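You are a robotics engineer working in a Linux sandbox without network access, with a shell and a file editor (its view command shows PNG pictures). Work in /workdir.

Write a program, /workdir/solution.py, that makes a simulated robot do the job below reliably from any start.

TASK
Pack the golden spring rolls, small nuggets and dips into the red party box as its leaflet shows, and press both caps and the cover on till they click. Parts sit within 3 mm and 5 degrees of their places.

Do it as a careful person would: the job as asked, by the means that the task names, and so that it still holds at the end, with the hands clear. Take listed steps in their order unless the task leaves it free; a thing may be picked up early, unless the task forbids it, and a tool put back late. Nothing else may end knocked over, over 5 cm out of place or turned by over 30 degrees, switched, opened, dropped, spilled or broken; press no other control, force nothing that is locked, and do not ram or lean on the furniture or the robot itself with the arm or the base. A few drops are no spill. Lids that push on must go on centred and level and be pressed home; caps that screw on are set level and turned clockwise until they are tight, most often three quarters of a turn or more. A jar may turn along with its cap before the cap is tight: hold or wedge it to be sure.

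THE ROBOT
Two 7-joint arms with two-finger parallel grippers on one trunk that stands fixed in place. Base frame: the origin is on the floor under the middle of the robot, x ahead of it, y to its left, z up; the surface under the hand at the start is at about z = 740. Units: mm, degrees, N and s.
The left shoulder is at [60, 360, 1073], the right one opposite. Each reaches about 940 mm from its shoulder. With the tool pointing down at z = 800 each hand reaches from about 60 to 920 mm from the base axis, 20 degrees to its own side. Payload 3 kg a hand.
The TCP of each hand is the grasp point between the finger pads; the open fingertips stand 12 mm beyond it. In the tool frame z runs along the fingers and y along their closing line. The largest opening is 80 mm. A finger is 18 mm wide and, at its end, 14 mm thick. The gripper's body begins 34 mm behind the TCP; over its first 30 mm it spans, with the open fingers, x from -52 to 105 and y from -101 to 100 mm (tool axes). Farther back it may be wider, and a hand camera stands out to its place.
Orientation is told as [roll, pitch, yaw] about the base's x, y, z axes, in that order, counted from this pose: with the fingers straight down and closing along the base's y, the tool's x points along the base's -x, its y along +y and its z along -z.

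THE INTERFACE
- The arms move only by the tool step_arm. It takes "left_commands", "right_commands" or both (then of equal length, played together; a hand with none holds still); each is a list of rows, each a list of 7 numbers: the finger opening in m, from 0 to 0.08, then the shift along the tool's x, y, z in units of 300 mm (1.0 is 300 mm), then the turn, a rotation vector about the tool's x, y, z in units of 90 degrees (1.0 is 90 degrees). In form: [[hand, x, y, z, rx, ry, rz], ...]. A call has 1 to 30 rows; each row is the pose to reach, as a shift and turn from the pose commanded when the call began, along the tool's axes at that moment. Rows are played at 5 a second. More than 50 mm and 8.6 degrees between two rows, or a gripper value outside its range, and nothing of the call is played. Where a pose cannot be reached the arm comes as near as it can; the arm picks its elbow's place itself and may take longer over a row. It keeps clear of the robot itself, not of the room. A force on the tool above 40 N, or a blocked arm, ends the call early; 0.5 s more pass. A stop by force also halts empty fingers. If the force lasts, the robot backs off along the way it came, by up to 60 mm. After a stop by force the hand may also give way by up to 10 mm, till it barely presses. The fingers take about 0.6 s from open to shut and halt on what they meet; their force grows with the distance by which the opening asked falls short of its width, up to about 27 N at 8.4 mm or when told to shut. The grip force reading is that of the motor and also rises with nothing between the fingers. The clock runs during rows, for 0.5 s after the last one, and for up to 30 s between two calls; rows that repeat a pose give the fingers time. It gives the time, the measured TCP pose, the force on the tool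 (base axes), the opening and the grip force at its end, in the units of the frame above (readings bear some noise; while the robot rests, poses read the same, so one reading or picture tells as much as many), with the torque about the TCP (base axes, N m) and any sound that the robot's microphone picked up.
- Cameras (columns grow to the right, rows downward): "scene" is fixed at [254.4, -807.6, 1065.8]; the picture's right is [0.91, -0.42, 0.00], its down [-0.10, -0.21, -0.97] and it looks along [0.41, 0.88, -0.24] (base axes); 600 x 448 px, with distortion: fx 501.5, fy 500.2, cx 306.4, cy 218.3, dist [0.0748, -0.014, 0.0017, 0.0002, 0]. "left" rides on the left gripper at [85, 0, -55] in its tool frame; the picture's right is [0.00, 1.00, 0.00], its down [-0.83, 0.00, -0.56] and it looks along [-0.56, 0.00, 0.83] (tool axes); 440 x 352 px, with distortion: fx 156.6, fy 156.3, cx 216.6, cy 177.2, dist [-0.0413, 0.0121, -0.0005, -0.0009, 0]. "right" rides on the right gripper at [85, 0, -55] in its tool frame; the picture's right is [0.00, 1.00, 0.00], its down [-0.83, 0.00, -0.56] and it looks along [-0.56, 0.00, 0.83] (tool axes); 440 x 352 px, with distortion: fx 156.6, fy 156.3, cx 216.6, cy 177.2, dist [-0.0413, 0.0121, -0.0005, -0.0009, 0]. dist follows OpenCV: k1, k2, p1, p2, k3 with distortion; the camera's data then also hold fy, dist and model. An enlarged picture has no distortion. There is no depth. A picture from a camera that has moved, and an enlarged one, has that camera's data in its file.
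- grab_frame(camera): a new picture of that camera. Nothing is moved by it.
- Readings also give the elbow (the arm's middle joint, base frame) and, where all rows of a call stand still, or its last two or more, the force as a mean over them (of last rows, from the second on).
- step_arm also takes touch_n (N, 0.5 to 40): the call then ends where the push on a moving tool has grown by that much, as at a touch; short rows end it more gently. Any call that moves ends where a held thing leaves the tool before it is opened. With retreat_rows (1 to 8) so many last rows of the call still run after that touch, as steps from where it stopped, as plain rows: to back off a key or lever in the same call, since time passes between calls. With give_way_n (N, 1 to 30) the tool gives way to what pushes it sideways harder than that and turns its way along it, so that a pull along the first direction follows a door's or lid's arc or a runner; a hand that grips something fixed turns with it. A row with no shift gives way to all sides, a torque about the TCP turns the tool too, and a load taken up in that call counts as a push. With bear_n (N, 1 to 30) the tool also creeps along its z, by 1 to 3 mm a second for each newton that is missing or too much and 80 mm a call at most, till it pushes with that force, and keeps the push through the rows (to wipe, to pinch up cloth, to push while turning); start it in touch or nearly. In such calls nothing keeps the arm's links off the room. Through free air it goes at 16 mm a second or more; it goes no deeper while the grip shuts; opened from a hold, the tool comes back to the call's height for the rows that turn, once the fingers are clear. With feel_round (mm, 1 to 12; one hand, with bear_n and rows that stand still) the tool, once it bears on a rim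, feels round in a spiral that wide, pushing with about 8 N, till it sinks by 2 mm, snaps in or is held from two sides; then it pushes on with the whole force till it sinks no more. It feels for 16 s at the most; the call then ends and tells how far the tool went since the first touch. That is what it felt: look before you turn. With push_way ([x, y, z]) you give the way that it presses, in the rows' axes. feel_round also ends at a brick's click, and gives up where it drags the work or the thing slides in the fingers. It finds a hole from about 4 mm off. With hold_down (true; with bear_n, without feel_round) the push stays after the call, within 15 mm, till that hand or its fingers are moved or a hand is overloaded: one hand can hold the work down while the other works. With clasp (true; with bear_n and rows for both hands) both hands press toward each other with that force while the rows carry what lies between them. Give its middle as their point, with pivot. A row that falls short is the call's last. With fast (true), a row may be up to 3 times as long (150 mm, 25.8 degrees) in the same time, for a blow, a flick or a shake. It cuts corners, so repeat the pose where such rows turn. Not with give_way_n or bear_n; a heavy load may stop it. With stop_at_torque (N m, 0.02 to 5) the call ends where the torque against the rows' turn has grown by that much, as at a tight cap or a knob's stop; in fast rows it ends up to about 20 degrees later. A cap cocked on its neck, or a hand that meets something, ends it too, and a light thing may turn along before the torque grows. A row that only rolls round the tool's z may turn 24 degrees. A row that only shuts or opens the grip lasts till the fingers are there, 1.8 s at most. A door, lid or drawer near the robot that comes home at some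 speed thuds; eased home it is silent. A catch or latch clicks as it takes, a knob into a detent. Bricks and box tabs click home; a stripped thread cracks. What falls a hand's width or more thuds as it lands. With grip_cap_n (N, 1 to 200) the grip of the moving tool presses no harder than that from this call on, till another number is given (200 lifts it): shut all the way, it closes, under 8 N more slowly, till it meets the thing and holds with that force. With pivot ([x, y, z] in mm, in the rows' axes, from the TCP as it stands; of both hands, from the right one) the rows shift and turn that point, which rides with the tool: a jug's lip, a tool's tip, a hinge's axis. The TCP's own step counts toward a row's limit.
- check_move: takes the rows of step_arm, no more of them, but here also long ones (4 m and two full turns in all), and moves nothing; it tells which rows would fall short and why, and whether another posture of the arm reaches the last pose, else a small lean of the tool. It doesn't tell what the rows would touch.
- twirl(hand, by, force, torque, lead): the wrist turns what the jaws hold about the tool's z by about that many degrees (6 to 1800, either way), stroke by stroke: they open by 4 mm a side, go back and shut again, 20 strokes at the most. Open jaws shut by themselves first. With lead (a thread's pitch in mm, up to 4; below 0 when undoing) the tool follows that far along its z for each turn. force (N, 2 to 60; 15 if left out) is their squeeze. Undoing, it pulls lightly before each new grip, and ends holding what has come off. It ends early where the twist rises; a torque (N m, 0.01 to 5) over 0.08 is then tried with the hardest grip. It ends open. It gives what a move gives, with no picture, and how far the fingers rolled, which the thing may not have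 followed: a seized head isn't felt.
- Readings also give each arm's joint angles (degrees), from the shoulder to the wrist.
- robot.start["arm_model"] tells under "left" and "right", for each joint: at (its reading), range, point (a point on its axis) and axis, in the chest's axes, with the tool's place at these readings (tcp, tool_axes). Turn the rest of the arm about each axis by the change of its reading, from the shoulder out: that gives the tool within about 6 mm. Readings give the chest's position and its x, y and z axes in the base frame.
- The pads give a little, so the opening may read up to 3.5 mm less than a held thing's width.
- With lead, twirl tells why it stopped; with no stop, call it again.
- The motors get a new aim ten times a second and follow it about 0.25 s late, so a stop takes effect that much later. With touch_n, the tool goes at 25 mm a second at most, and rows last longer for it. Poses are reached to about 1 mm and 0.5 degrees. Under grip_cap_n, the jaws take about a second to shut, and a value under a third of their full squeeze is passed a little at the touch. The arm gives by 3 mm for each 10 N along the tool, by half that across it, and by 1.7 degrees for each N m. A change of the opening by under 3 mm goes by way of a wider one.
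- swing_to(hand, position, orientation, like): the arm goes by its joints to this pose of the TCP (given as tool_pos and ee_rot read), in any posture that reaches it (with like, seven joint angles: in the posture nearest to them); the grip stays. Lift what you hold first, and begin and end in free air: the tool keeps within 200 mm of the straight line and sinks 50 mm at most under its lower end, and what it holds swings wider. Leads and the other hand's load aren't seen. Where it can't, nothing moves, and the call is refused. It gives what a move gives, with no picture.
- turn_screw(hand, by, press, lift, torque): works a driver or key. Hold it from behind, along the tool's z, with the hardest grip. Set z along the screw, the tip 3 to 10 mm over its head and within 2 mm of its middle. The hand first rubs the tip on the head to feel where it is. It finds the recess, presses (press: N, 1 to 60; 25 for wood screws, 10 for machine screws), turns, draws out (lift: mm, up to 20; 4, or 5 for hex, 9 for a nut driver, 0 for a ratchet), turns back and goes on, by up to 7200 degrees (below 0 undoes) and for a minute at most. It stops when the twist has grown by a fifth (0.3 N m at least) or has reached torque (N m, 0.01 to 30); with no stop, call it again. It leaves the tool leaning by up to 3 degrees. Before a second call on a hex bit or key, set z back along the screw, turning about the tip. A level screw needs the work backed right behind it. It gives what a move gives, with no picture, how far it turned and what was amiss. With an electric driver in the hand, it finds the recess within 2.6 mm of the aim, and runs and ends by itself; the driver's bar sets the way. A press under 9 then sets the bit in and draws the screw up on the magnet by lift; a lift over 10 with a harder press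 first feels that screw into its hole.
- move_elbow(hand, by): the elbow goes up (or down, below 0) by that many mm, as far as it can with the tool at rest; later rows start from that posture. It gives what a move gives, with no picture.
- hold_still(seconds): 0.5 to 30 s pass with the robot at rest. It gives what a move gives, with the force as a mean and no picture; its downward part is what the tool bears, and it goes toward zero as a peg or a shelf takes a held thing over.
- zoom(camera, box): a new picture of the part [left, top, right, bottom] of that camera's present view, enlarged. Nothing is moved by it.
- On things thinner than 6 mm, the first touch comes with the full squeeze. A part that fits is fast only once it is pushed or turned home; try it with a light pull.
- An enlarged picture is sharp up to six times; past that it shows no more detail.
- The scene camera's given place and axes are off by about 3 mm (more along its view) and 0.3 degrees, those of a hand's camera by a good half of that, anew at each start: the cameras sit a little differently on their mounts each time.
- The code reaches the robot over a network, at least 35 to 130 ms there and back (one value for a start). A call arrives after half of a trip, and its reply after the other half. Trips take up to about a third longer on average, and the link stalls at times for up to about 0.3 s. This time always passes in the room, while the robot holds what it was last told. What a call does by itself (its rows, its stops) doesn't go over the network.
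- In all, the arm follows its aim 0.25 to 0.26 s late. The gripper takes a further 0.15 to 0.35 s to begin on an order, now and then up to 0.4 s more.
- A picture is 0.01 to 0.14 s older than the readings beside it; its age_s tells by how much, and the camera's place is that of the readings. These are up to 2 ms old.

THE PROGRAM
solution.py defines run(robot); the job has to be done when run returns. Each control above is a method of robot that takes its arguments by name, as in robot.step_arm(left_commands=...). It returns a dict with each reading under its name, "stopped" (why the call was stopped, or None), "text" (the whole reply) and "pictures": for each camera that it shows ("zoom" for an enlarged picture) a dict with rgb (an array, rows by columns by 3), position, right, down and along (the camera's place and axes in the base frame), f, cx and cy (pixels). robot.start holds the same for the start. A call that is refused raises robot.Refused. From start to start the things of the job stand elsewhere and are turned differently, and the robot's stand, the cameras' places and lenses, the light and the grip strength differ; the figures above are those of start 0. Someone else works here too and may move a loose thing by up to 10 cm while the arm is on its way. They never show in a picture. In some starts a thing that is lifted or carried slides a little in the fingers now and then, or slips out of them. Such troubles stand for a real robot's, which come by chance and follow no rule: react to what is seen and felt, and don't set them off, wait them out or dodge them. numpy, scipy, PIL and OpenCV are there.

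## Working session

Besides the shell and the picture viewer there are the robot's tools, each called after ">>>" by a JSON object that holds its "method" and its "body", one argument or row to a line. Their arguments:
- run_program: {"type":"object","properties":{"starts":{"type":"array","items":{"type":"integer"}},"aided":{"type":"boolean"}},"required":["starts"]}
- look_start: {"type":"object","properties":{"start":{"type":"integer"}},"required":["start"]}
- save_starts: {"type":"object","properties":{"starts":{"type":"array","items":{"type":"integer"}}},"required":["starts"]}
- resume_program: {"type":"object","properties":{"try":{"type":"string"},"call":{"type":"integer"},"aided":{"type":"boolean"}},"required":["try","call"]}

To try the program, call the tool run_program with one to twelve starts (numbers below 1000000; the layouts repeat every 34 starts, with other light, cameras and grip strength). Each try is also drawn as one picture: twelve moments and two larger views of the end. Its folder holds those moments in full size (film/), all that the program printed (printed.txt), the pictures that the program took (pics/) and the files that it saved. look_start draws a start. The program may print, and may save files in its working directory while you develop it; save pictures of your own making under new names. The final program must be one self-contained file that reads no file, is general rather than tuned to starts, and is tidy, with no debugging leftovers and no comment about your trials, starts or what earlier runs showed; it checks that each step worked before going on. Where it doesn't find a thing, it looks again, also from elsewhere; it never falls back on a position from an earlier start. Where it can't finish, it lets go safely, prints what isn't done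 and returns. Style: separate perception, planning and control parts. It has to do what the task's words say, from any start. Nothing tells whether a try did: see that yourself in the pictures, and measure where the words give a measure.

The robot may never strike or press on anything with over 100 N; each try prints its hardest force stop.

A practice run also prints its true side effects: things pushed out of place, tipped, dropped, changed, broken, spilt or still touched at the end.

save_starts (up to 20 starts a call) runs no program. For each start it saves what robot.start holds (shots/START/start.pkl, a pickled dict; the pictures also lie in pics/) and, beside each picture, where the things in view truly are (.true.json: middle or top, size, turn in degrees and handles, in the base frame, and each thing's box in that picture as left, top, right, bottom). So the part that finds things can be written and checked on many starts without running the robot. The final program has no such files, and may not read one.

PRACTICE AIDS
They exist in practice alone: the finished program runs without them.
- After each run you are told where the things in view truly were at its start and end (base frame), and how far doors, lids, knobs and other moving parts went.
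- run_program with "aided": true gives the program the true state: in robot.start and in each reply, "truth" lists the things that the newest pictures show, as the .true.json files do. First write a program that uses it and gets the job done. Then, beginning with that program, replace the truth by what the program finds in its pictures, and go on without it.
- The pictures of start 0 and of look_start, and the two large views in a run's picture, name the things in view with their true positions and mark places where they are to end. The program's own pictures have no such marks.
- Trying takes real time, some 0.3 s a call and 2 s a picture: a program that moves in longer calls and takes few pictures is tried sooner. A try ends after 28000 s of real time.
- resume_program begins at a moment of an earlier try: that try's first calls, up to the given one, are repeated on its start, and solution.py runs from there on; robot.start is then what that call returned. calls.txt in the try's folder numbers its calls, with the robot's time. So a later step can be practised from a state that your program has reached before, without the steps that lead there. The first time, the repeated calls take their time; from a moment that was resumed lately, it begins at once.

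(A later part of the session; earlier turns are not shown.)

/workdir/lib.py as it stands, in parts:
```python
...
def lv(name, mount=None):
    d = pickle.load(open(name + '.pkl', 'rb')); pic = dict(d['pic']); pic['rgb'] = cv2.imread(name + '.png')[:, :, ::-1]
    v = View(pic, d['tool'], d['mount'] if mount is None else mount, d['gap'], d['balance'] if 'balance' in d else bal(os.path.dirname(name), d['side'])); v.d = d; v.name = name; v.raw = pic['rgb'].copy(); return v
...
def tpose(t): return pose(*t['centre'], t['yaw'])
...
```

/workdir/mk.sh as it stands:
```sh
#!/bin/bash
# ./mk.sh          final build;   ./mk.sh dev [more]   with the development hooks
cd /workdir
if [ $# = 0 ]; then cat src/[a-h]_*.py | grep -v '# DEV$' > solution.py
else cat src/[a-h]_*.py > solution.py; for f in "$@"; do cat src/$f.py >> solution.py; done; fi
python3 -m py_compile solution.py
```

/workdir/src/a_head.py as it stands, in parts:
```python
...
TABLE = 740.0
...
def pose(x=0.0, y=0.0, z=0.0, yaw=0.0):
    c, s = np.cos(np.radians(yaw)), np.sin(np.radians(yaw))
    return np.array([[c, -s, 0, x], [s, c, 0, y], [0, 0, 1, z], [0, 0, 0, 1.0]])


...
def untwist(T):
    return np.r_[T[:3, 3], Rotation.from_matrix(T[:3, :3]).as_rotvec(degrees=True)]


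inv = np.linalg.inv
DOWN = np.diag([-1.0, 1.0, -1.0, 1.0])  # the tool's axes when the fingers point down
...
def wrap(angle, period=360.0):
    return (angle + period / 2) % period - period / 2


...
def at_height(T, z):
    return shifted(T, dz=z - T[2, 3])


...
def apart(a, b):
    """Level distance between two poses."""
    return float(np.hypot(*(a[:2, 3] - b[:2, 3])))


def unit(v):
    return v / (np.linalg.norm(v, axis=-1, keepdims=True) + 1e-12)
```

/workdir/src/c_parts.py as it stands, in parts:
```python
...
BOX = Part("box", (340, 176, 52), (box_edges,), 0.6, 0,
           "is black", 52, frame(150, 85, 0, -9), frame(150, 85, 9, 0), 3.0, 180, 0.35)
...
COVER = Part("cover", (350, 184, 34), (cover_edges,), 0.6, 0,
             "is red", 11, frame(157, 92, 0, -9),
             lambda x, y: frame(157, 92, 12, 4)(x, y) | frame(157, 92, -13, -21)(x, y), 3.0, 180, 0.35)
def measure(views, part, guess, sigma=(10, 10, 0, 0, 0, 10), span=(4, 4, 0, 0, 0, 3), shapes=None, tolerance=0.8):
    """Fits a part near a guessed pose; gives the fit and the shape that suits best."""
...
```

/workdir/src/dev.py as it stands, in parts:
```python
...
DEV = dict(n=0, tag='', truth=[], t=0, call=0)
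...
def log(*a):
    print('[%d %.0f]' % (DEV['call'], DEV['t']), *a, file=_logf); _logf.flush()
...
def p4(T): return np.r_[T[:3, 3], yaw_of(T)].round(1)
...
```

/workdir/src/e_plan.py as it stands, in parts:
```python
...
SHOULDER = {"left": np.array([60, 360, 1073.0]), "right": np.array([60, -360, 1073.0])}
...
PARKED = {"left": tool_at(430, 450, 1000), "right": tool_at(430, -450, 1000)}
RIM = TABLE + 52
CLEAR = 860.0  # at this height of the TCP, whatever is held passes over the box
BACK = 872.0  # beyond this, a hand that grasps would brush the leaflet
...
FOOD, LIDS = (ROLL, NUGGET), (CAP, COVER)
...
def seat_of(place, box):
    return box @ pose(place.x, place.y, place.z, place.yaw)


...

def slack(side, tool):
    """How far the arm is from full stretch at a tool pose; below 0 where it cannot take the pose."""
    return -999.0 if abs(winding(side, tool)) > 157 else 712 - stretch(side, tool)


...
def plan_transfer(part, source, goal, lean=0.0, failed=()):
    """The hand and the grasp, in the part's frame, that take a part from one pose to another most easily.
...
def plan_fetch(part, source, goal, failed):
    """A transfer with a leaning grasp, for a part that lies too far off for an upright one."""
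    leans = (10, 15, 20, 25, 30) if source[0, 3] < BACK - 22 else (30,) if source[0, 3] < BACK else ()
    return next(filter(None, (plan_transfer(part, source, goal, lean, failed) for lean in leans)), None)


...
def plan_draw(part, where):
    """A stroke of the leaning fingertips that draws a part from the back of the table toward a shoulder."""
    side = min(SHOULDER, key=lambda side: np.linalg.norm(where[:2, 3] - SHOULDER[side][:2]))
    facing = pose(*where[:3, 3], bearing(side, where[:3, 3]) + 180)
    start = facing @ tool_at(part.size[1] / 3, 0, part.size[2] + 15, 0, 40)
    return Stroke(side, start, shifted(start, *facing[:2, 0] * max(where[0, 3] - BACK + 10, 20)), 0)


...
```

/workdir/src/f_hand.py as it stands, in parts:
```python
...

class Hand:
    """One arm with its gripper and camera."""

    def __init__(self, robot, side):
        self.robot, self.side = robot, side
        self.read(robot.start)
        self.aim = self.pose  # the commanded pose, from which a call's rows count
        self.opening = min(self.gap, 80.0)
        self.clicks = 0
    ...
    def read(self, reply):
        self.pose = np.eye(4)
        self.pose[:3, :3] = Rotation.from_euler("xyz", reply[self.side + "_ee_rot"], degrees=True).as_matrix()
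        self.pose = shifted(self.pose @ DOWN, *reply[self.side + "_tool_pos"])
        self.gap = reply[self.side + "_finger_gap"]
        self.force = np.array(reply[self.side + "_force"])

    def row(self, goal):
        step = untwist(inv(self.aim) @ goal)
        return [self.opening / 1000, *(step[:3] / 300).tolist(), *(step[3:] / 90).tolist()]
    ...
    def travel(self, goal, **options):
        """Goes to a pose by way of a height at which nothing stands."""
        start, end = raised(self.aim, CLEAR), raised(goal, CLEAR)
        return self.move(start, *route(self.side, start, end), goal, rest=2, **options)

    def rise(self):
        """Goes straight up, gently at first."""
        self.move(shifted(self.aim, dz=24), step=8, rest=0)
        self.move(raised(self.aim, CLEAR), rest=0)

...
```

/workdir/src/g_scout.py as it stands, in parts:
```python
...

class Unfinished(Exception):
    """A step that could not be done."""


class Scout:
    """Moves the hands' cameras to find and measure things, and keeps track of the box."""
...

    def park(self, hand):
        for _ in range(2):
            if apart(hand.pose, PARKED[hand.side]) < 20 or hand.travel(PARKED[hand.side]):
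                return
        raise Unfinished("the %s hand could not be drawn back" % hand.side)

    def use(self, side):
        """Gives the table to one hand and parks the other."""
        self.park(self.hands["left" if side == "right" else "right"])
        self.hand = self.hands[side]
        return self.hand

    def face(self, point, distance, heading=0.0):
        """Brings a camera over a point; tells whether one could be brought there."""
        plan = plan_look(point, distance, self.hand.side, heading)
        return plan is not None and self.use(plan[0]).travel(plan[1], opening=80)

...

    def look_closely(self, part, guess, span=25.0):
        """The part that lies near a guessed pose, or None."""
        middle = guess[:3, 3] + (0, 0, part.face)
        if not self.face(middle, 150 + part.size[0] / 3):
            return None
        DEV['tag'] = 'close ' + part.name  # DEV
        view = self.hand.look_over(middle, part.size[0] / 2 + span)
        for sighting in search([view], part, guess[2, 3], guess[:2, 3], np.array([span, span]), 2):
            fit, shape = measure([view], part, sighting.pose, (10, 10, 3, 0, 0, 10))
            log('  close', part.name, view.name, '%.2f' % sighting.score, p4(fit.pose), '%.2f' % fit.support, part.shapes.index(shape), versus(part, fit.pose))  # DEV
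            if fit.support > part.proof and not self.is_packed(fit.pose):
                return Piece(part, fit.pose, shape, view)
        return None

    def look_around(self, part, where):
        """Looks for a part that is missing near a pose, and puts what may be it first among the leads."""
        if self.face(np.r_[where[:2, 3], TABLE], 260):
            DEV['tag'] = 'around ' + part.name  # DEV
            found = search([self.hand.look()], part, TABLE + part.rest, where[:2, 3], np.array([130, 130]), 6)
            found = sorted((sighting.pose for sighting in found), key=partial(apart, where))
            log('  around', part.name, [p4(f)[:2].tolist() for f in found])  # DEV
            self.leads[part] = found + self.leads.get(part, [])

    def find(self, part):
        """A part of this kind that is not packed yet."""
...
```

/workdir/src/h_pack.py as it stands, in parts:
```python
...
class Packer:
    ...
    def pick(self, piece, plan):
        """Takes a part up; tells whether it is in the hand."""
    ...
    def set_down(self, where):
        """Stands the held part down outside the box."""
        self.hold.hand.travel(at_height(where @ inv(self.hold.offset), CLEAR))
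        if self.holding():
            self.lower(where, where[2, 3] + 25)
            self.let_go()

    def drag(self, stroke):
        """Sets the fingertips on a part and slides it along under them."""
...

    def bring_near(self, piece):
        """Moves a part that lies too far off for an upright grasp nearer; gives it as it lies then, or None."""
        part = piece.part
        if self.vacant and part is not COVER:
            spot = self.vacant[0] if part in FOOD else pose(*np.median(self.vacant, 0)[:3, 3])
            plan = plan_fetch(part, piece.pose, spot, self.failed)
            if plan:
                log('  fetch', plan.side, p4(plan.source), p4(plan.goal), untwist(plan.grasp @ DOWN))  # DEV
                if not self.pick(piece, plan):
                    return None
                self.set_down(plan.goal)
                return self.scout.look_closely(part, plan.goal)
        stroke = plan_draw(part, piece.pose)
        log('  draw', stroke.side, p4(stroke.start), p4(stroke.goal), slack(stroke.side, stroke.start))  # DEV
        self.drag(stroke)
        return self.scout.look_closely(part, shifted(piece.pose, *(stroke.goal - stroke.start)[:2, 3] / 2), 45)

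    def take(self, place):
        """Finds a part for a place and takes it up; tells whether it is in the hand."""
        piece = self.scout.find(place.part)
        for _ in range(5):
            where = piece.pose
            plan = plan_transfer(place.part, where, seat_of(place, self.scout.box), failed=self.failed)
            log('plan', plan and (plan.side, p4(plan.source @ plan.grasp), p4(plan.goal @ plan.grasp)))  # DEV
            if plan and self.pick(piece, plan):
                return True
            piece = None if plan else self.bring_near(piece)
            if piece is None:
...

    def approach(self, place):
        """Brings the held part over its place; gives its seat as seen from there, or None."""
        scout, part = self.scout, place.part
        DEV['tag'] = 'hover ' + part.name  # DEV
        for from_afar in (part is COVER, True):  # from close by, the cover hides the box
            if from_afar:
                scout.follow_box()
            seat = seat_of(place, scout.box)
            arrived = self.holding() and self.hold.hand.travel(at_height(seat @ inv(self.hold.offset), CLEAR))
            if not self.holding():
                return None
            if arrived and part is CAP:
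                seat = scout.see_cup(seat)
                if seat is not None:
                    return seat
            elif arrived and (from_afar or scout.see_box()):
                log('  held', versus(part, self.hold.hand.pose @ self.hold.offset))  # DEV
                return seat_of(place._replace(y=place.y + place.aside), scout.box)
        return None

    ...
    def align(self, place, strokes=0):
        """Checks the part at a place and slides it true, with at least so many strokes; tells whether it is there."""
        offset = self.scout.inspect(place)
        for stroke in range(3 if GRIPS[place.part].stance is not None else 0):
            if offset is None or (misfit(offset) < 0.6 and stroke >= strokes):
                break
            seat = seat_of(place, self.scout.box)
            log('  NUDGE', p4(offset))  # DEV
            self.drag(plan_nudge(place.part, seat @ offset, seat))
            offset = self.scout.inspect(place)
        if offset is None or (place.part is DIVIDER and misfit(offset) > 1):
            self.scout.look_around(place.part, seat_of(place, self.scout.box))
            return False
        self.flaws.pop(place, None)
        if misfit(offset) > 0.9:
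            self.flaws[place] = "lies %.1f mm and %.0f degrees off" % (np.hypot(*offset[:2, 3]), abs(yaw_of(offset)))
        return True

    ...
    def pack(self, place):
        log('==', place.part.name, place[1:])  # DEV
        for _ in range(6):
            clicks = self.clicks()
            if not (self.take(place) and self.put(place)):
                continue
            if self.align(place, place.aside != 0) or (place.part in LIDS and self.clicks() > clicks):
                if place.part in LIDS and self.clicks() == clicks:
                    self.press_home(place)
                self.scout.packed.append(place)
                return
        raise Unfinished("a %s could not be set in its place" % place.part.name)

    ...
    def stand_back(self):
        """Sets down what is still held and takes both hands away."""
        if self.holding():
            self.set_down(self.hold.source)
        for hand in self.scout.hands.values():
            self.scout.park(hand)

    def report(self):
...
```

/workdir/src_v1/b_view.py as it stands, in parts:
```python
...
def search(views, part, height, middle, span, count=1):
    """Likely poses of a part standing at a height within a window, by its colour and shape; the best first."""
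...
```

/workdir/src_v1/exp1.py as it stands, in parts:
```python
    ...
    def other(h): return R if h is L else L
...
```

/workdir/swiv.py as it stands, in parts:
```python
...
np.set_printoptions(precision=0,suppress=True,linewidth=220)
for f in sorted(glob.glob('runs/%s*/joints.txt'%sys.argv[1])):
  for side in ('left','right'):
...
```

>>> {"method": "run_program", "body": {
  "starts": [34],
  "aided": true
}}

```text
start 34: the program ran to its end; ended at 58 s after 33 calls; force stops 0; side effects: none; picture: runs/016_start34/film.png
truly, at the start (base frame, mm): party box middle [557.0, 101.0, 766.0], turned -81.0 degrees; gold divider middle [552.0, 340.0, 768.0], turned -102.0 degrees; gold divider middle [546.0, 310.0, 768.0], turned -102.0 degrees; roll rack middle [751.0, 271.0, 749.0], turned 3.0 degrees; golden spring roll middle [503.0, -166.0, 755.0], turned 13.0 degrees; golden spring roll middle [515.0, -213.0, 755.0], turned 8.0 degrees; golden spring roll middle [520.0, -261.0, 755.0], turned 12.0 degrees; golden spring roll middle [532.0, -307.0, 755.0], turned 7.0 degrees; small nugget middle [601.0, -157.0, 754.0], turned 18.0 degrees; small nugget middle [612.0, -220.0, 754.0], turned 0.0 degrees; small nugget middle [624.0, -283.0, 754.0], turned 14.0 degrees; small nugget middle [668.0, -145.0, 754.0], turned 4.0 degrees; small nugget middle [679.0, -208.0, 754.0], turned 22.0 degrees; small nugget middle [691.0, -271.0, 754.0], turned 7.0 degrees; chili dip cup middle [725.0, 114.0, 756.0], turned -82.0 degrees; mustard dip cup middle [739.0, -35.0, 756.0], turned -117.0 degrees
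truly, at the end (base frame, mm): party box middle [557.0, 101.0, 766.0], turned -81.0 degrees; gold divider middle [552.0, 340.0, 768.0], turned -102.0 degrees; gold divider middle [546.0, 310.0, 768.0], turned -102.0 degrees; roll rack middle [751.0, 271.0, 749.0], turned 3.0 degrees; golden spring roll middle [503.0, -166.0, 755.0], turned 13.0 degrees; golden spring roll middle [515.0, -213.0, 755.0], turned 8.0 degrees; golden spring roll middle [520.0, -261.0, 755.0], turned 12.0 degrees; golden spring roll middle [532.0, -307.0, 755.0], turned 7.0 degrees; small nugget middle [601.0, -157.0, 754.0], turned 18.0 degrees; small nugget middle [612.0, -220.0, 754.0], turned 0.0 degrees; small nugget middle [624.0, -283.0, 754.0], turned 14.0 degrees; small nugget middle [668.0, -145.0, 754.0], turned 4.0 degrees; small nugget middle [679.0, -208.0, 754.0], turned 22.0 degrees; small nugget middle [691.0, -271.0, 754.0], turned 7.0 degrees; chili dip cup middle [725.0, 114.0, 756.0], turned -82.0 degrees; mustard dip cup middle [739.0, -35.0, 756.0], turned -117.0 degrees
and out of reach, approached as far as the arm can: row 1']
    [593.6  34.7 892.8  -0. ]
still 10.9 None [-1.3, 27.8, 17.0, 115.1, -12.6, 39.1, 23.4] [279.4, -339.9, 1314.3] [ 642.2 -200.4  859.     0.3] []
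down 12.3 None [-26.3, 36.0, 43.6, 113.6, -35.3, 44.8, 37.8] [294.7, -415.5, 1292.9] [ 642.4 -200.6  859.8    0.2] []
up 13.9 None [6.3, 26.9, 9.1, 115.3, -6.5, 38.5, 19.4] [272.3, -320.2, 1318.9] [ 642.5 -200.4  859.6    0.2] ['right hand out of reach, approached as far as the arm can: row 1']
    [ 642.4 -200.4  859.5    0.3]
still 18.8 None [15.4, 39.8, 23.2, 96.5, -19.8, 48.0, -22.9] [302.0, -259.3, 1265.3] [610.4  33.5 859.8  70.2] []
down 20.0 None [1.4, 46.0, 40.7, 95.4, -36.1, 52.6, -14.0] [327.3, -296.6, 1246.3] [610.2  33.3 859.8  70.2] []
up 21.4 None [22.6, 38.1, 14.8, 96.9, -12.3, 46.7, -27.4] [289.0, -238.4, 1270.5] [610.4  33.3 860.   70.2] ['right hand out of reach, approached as far as the arm can: row 1']
    [610.2  33.4 860.   70.2]
still 28.1 None [-5.3, 53.7, 23.4, 82.5, -47.4, 21.5, -145.0] [361.7, -355.0, 1195.9] [ 835.4 -158.   860.9 -170. ] []
down 29.2 None [-15.5, 59.3, 38.6, 80.6, -65.6, 29.0, -137.6] [364.7, -391.9, 1178.4] [ 835.4 -158.3  860.8 -170.1] []
up 31.0 None [11.2, 49.9, 3.3, 85.5, -14.4, 15.0, -164.4] [348.0, -298.0, 1215.9] [ 835.5 -158.2  861.2 -170. ] ['right hand out of reach, approached as far as the arm can: row 1']
    [ 835.5 -158.4  860.8 -170. ]
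still 40.0 None [23.1, -29.2, -37.5, 153.7, -22.3, 52.4, 3.2] [-9.2, -445.4, 1384.6] [ 430.  -451.3  999.8    0.1] []
down 41.1 None [37.7, -36.6, -51.6, 152.6, -34.0, 57.3, 12.3] [-18.5, -502.1, 1355.5] [ 430.2 -451.5  999.8    0.1] []
up 42.6 None [6.4, -25.1, -20.7, 154.3, -11.5, 50.0, -5.1] [-2.7, -394.1, 1391.8] [ 430.1 -451.3  999.8    0.1] ['right hand out of reach, approached as far as the arm can: row 1']
    [ 430.2 -451.4  999.9    0.1]
flip 47.7 None [113.2, 37.8, -126.9, 152.4, 35.2, 58.2, -41.0] [59.6, -194.8, 1350.7] [ 430.4 -450.3  999.9    0.1] []
back 52.2 None [-12.8, -23.8, -0.9, 154.5, -0.5, 49.3, -13.3] [11.3, -352.9, 1396.8] [ 429.9 -450.4 1000.1   -0.1] []
same 53.0 None [-12.8, -23.7, -1.0, 154.5, -0.5, 49.3, -13.3] [11.3, -352.9, 1396.8] [ 430.  -450.3 1000.    -0.1] []
down 54.8 None [33.3, -33.9, -47.4, 153.0, -29.9, 55.4, 9.5] [-17.6, -478.4, 1363.1] [ 430.2 -450.4 1000.1   -0.1] []
back 56.9 None [-12.9, -23.8, -0.8, 154.6, -0.7, 49.2, -13.2] [8.0, -349.7, 1395.0] [ 429.9 -450.6  999.9    0.1] []
    [ 429.9 -450.6 1000.1    0.1]
```

```bash
cd /workdir && python3 - <<'EOF'
p='src/e_plan.py'; s=open(p).read()
s=s.replace('''RIM = TABLE + 52
''','''POSTURE = {"left": [-13, -24, 0, 154, 0, 49, -13], "right": [-13, -24, 0, 154, 0, 49, -13]}  # the joints there
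RIM = TABLE + 52
''')
s=s.replace('''POSTURE = {"left": [-13, -24, 0, 154, 0, 49, -13], "right": [-13, -24, 0, 154, 0, 49, -13]}  # the joints there''','''POSTURE = [-13, -24, 0, 154, 0, 49, -13]  # the joints of a parked arm with its elbow up''')
s=s.replace('''def slack(side, tool):''','''def swivel(side, tool, elbow):
    """How far the elbow is swung out from its highest place, about the line from the shoulder to the wrist."""
    line = tool[:3, 3] - 207 * tool[:3, 2] - SHOULDER[side]
    bent, upright = unit(np.cross(line, [elbow - SHOULDER[side], (0, 0, 1)]))
    return float(np.degrees(np.arccos(np.clip(bent @ upright, -1, 1))))


def slack(side, tool):''')
open(p,'w').write(s)

p='src/f_hand.py'; s=open(p).read()
s=s.replace('''        self.force = np.array(reply[self.side + "_force"])
''','''        self.force = np.array(reply[self.side + "_force"])
        self.askew = (swivel(self.side, self.pose, reply[self.side + "_elbow"]) > 25
                      or abs(reply[self.side + "_joint angles"][2]) > 70)
''')
s=s.replace('''    def rise(self):''','''    def park(self):
        """Draws the hand back from the table and sets the elbow up, which wanders as the arm works."""
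        parked = PARKED[self.side]
        if apart(self.pose, parked) < 20 and not self.askew:
            return
        if not any(self.travel(parked) or apart(self.pose, parked) < 100 for _ in range(2)):
            raise Unfinished("the %s hand could not be drawn back" % self.side)
        self.read(self.robot.swing_to(hand=self.side, position=parked[:3, 3].tolist(), orientation=[0, 0, 0],
                                      like=POSTURE))
        self.aim = self.pose

    def rise(self):''')
s=s.replace('''class Hand:''','''class Unfinished(Exception):
    """A step that could not be done."""


class Hand:''')
open(p,'w').write(s)

p='src/g_scout.py'; s=open(p).read()
s=s.replace('''class Unfinished(Exception):
    """A step that could not be done."""


''','')
a=s.index('    def park(self, hand):'); b=s.index('    def face(')
s=s[:a]+'''    def use(self, side):
        """Gives the table to one hand and parks the other."""
        self.hands["left" if side == "right" else "right"].park()
        self.hand = self.hands[side]
        if self.hand.askew:
            log('  ASKEW', side)  # DEV
            self.hand.park()
        return self.hand

'''+s[b:]
s=s.replace('''    def look_closely(self, part, guess, span=25.0):
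        """The part that lies near a guessed pose, or None."""
        middle = guess[:3, 3] + (0, 0, part.face)
''','''    def look_closely(self, part, guess):
        """The part that lies near a guessed pose, or None."""
        middle, span = guess[:3, 3] + (0, 0, part.face), 25.0
''')
s=s.replace('"""Looks for a part that is missing near a pose, and puts what may be it first among the leads."""','"""Looks for a part that has moved, near a pose, and puts what may be it first among the leads."""')
open(p,'w').write(s)

p='src/h_pack.py'; s=open(p).read()
s=s.replace("            self.scout.park(hand)\n","            hand.park()\n")
a=s.index('    def bring_near(self, piece):'); b=s.index('    def approach(')
s=s[:a]+'''    def bring_near(self, piece):
        """Moves a part that lies too far off for an upright grasp nearer; gives the pose where it should be then."""
        part = piece.part
        if self.vacant and part is not COVER:
            spot = self.vacant[0] if part in FOOD else pose(*np.median(self.vacant, 0)[:3, 3])
            plan = plan_fetch(part, piece.pose, spot, self.failed)
            if plan:
                log('  fetch', plan.side, p4(plan.source), p4(plan.goal), untwist(plan.grasp @ DOWN))  # DEV
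                if self.pick(piece, plan):
                    self.set_down(plan.goal)
                return self.scout.hand.pose
        stroke = plan_draw(part, piece.pose)
        log('  draw', stroke.side, p4(stroke.start), p4(stroke.goal), slack(stroke.side, stroke.start))  # DEV
        self.drag(stroke)
        return stroke.goal

    def take(self, place):
        """Finds a part for a place and takes it up; tells whether it is in the hand."""
        piece = self.scout.find(place.part)
        plan = plan_transfer(place.part, piece.pose, seat_of(place, self.scout.box), failed=self.failed)
        log('plan', plan and (plan.side, p4(plan.source @ plan.grasp), p4(plan.goal @ plan.grasp)))  # DEV
        if plan and self.pick(piece, plan):
            return True
        self.scout.look_around(place.part, piece.pose if plan else self.bring_near(piece))
        return False

'''+s[b:]
s=s.replace('''        for _ in range(6):
            clicks''','''        for _ in range(10):
            clicks''')
open(p,'w').write(s)
EOF
./mk.sh dev; sed -i 's/|blocked"/|blocked|ASKEW"/' chk.sh; cat > chk.sh <<'EOF'
#!/bin/bash
for r in /workdir/runs/$1*; do echo "## $r"; head -5 $r/printed.txt; grep -E "CAUGHT|LOST|FAILED|SURVEY|PRESS|reach|left the|thud|blocked|40 N" $r/log.txt | grep -v '^\[2 0\]' | cut -c1-150 | head -12
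echo "snaps $(grep -c 'heard: snap' $r/log.txt) follows $(grep -c 'follow box' $r/log.txt) nudges $(grep -c NUDGE $r/log.txt) askew $(grep -c ASKEW $r/log.txt) draws $(grep -c '  draw' $r/log.txt) fetches $(grep -c '  fetch' $r/log.txt) arounds $(grep -c '  around' $r/log.txt)"
sed -n '/== review/,$p' $r/log.txt | python3 -c "
import sys,re,numpy as np
L=[l for l in sys.stdin if 'CHECK' in l or 'NUDGE' in l]; L=[l for l,n in zip(L,L[1:]+['']) if 'CHECK' in l and 'NUDGE' not in n]
v=lambda s: [float(x) for x in re.findall(r'-?\d+\.?\d*',s)]
M=[re.search(r'v\d+ (\[.*?\]) (\S+) \d (?:T(\[.*?\]) t(\d+))?',l) for l in L]
if M:
  print('seen: max %.1f mm, min support %.2f'%(max(np.hypot(*v(m[1])[:2]) for m in M),min(float(m[2]) for m in M)),end=' ')
  T=[(np.hypot(*v(m[3])[:2]),abs(v(m[3])[3]),int(m[4])) for m in M if m[3] and np.hypot(*v(m[3])[:2])<15]
  print('true: max',np.max(T,0).round(1) if T else '')
"
done
EOF
./chk.sh 014 | grep -E "##|seen"
```

```text
## /workdir/runs/014_start42
## /workdir/runs/014_start43
seen: max 1.3 mm, min support 0.84 true: max [1.9 0.7 0. ]
## /workdir/runs/014_start44
seen: max 1.5 mm, min support 0.84 true: max [2.  0.6 0. ]
## /workdir/runs/014_start46
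seen: max 1.3 mm, min support 0.85 true: max [0.9 1.1 0. ]
## /workdir/runs/014_start47
seen: max 1.8 mm, min support 0.82 true: max [1.9 2.  0. ]
## /workdir/runs/014_start50
seen: max 1.6 mm, min support 0.84 true: max [1.9 0.7 0. ]
## /workdir/runs/014_start52
seen: max 1.8 mm, min support 0.61 true: max [1.7 0.7 0. ]
## /workdir/runs/014_start53
seen: max 1.7 mm, min support 0.85 true: max [2.3 1.1 0. ]
```

```bash
cd /workdir && python3 - <<'EOF'
import glob,re,numpy as np
v=lambda s: np.array([float(x) for x in re.findall(r'-?\d+\.?\d*',s)])
rows={}; E={}
for f in sorted(glob.glob('runs/01[345]*/log.txt')):
    L=open(f).read().split('\n'); part=''
    for k,l in enumerate(L):
        if '] ==' in l: part=l.split()[3]
        m=re.search(r'CHECK v\d+ (\[.*?\]) (\S+) \d (?:T(\[.*?\]) t(\d+))?',l)
        if m and m[3] and np.hypot(*v(m[3])[:2])<15: E.setdefault(part,[]).append(np.r_[v(m[3])[:2],v(m[1])[:2]])
        if 'NUDGE' in l:
            nxt=next((x for x in L[k:] if 'CHECK' in x),None); de=next((x for x in L[k:k+8] if 'drag end' in x),'')
            a=v(l.split('NUDGE')[1]); b=v(re.search(r'v\d+ (\[.*?\])',nxt)[1])
            rows.setdefault(part,[]).append('%s>%s'%(a[[0,1,3]].round(1).tolist(),[*b[:2].round(1).tolist(),round(float((b[3]+90)%180-90),1)]))
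for p,r in rows.items(): print(p,len(r)); print('  '+'\n  '.join(r[:14]))
for p,e in E.items():
    e=np.array(e); print(p,len(e),'true mean',e[:,:2].mean(0).round(2),'sd',e[:,:2].std(0).round(2),'seen-true mean',(e[:,2:]-e[:,:2]).mean(0).round(2),'sd',(e[:,2:]-e[:,:2]).std(0).round(2))
EOF
```

```text
review 10
  [-1.9, 0.2, -0.1]>[-0.6, -0.9, -0.7]
  [0.4, -2.2, -0.5]>[0.9, 2.1, -0.6]
  [0.9, 2.1, -0.6]>[0.1, -0.7, -0.4]
  [1.3, 1.5, -0.8]>[0.6, 0.3, -0.3]
  [1.0, -1.8, 0.5]>[0.8, -1.6, 0.8]
  [0.8, -1.6, 0.8]>[0.2, 0.3, 0.4]
  [2.5, -0.2, -0.5]>[2.1, -0.1, -0.2]
  [2.1, -0.1, -0.2]>[0.7, -0.4, -0.4]
  [-1.8, -0.4, -0.6]>[-0.7, -0.9, -0.3]
  [-2.5, 0.2, 0.0]>[-0.5, 0.2, 0.0]
nugget 16
  [0.1, 0.0, 4.2]>[-0.7, -0.6, 0.3]
  [0.6, -1.8, 0.6]>[0.9, -0.5, -0.2]
  [1.8, -1.5, 1.0]>[0.7, 0.5, 0.1]
  [0.4, -0.0, 5.3]>[-0.4, -0.0, 0.1]
  [0.5, -1.2, 5.7]>[1.1, 0.6, 0.1]
  [0.5, -0.4, 4.1]>[-0.4, -1.2, -0.1]
  [-0.4, -1.9, 5.0]>[1.4, 0.9, 0.0]
  [1.6, -1.2, -0.1]>[-0.6, -0.6, 0.3]
  [-0.7, -1.7, 0.6]>[-1.3, -0.5, -0.3]
  [0.5, -2.3, -0.0]>[1.1, -1.7, 0.2]
  [1.1, -1.7, 0.2]>[0.8, -1.3, -0.3]
  [1.5, -1.0, 0.2]>[-0.0, 0.7, 0.2]
  [1.2, -1.5, 0.2]>[0.1, -0.5, 0.2]
  [2.0, -1.6, -0.5]>[-1.6, 0.0, -0.2]
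roll 26
  [-0.1, -2.2, -0.4]>[-0.5, 0.1, -0.1]
  [-1.1, -2.1, -0.1]>[0.1, -0.5, 0.3]
  [-0.1, -3.5, -0.2]>[0.3, -1.2, -0.4]
  [-0.1, 2.5, -0.3]>[-0.6, -1.1, -0.2]
  [-0.2, -0.7, -0.2]>[-0.0, 0.4, -0.2]
  [0.6, 1.0, -0.3]>[0.8, -0.1, -0.1]
  [0.3, -1.9, -0.4]>[-0.6, 0.4, -0.3]
  [0.0, 0.9, 0.0]>[-1.4, -0.1, -0.2]
  [-0.7, -0.1, -0.3]>[-0.0, -0.2, -0.3]
  [-0.6, 0.6, -0.2]>[0.4, -0.6, -0.2]
  [-0.8, -2.4, -0.5]>[0.4, -1.7, -0.7]
  [-0.5, 0.9, -0.4]>[-0.5, -1.1, -0.3]
  [0.2, -2.1, -0.5]>[0.8, 0.3, -0.3]
  [0.1, 0.7, -0.2]>[-0.2, 0.1, 0.0]
rack 2
  [1.9, -0.2, -0.3]>[0.6, -0.5, -0.4]
  [2.1, 0.2, 0.3]>[0.4, 0.5, 0.3]
chili 1
  [-2.2, -0.0, 0.0]>[-0.8, -1.2, 0.0]
cap 1
  [-1.5, 1.8, 0.0]>[-1.6, 0.1, 0.0]
divider 28 true mean [-0.05 -0.09] sd [0.45 0.39] seen-true mean [0.41 0.1 ] sd [0.35 0.37]
rack 16 true mean [-0.08 -0.11] sd [0.96 0.53] seen-true mean [0.09 0.06] sd [0.34 0.3 ]
roll 82 true mean [-0.11  0.  ] sd [0.74 1.49] seen-true mean [ 0.   -0.03] sd [0.34 0.34]
nugget 100 true mean [ 0.39 -0.36] sd [0.85 0.73] seen-true mean [-0.15 -0.24] sd [0.34 0.35]
mustard 14 true mean [0.09 0.3 ] sd [0.69 0.54] seen-true mean [-0.13 -0.3 ] sd [0.34 0.43]
chili 15 true mean [-0.61 -0.01] sd [0.79 0.62] seen-true mean [ 0.14 -0.01] sd [0.44 0.38]
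review 129 true mean [ 0.27 -0.19] sd [0.84 0.7 ] seen-true mean [-0.15 -0.06] sd [0.4  0.37]
```

```bash
cd /workdir && cat > t22.py <<'EOF'
from lib import *
import re
for r in sorted(glob.glob('runs/%s*'%sys.argv[1])):
    L=open(r+'/log.txt').read()
    out=[]
    for sec in ('== rack','== nugget','== review'):
        if sec not in L: continue
        ms=re.findall(r'  box (v\d+).*\n.*CHECK',L[L.index(sec):])
        v=lv(r+'/'+ms[0 if sec!='== review' else 9]); t=[t for t in v.d['truth'] if 'party' in t['name']][0]
        B=at_height(tpose(t),740); B=measure([v],BOX,B,span=None)[0].pose
        k=[t for t in v.d['truth'] if 'rack' in t['name']]
        if k: e=p4(inv(B@pose(-91.9,0))@tpose(k[0])); out.append('%s'%np.r_[e[:2],wrap(e[3],180)].round(1))
    print(r[5:],*out)
EOF
python3 t22.py '01[345]'
```

```text
013_start34 [ 0.4 -0.4 -0.3] [ 0.1 -0.2 -0.2] [ 0.1 -1.3 -0.3]
013_start37 [-0.8 -0.2 -0.1] [-1.  -0.3  0.2] [-0.5  0.3 -0.7]
013_start39 [-0.1 -0.1 -0.4] [ 0.3 -1.5 -0.3] [ 0.1 -1.3 -0.5]
013_start40 [-1.  -1.1  0.1] [-0.8 -1.2  0.1] [-0.8 -0.9  0.2]
014_start42 [-0.4 -0.8  0.4] [ 1.   1.1 -0.2]
014_start43 [ 0.9 -0.5  0.2] [ 0.4 -0.2 -0.6] [ 0.1 -0.1 -0.6]
014_start44 [ 0.8  0.3 -0.4] [-0.   0.1 -0.4] [-0.1  0.3 -0.5]
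014_start46 [ 0.6 -1.   0.2] [ 1.3 -0.1  0.2] [ 1.  -0.7  0.1]
014_start47 [-0.1  2.5 -0.4] [ 0.6 -0.7  0. ] [ 0.6  0.2 -0.1]
014_start50 [ 0.  -1.7 -0.6] [ 1.1 -0.4  0.3] [1.5 0.  0.5]
014_start52 [ 0.3 -0.3  0.1] [1.3 0.3 0. ] [1.3 0.9 0.3]
014_start53 [0.5 0.1 0.3] [ 1.1 -0.3  0.2] [ 0.6 -0.   0. ]
015_start42 [-0.2  1.4  0.6] [ 1.1  1.7 -0.3]
015_start53 [ 0.6 -0.  -0.5] [ 0.7 -0.1 -0.2] [ 1.4  0.1 -0.5]
```

```bash
cd /workdir && sed -i 's/misfit(offset) < 0.6 and/misfit(offset) < 0.5 and/' src/h_pack.py && ./mk.sh dev
```

```text
(no output)
```

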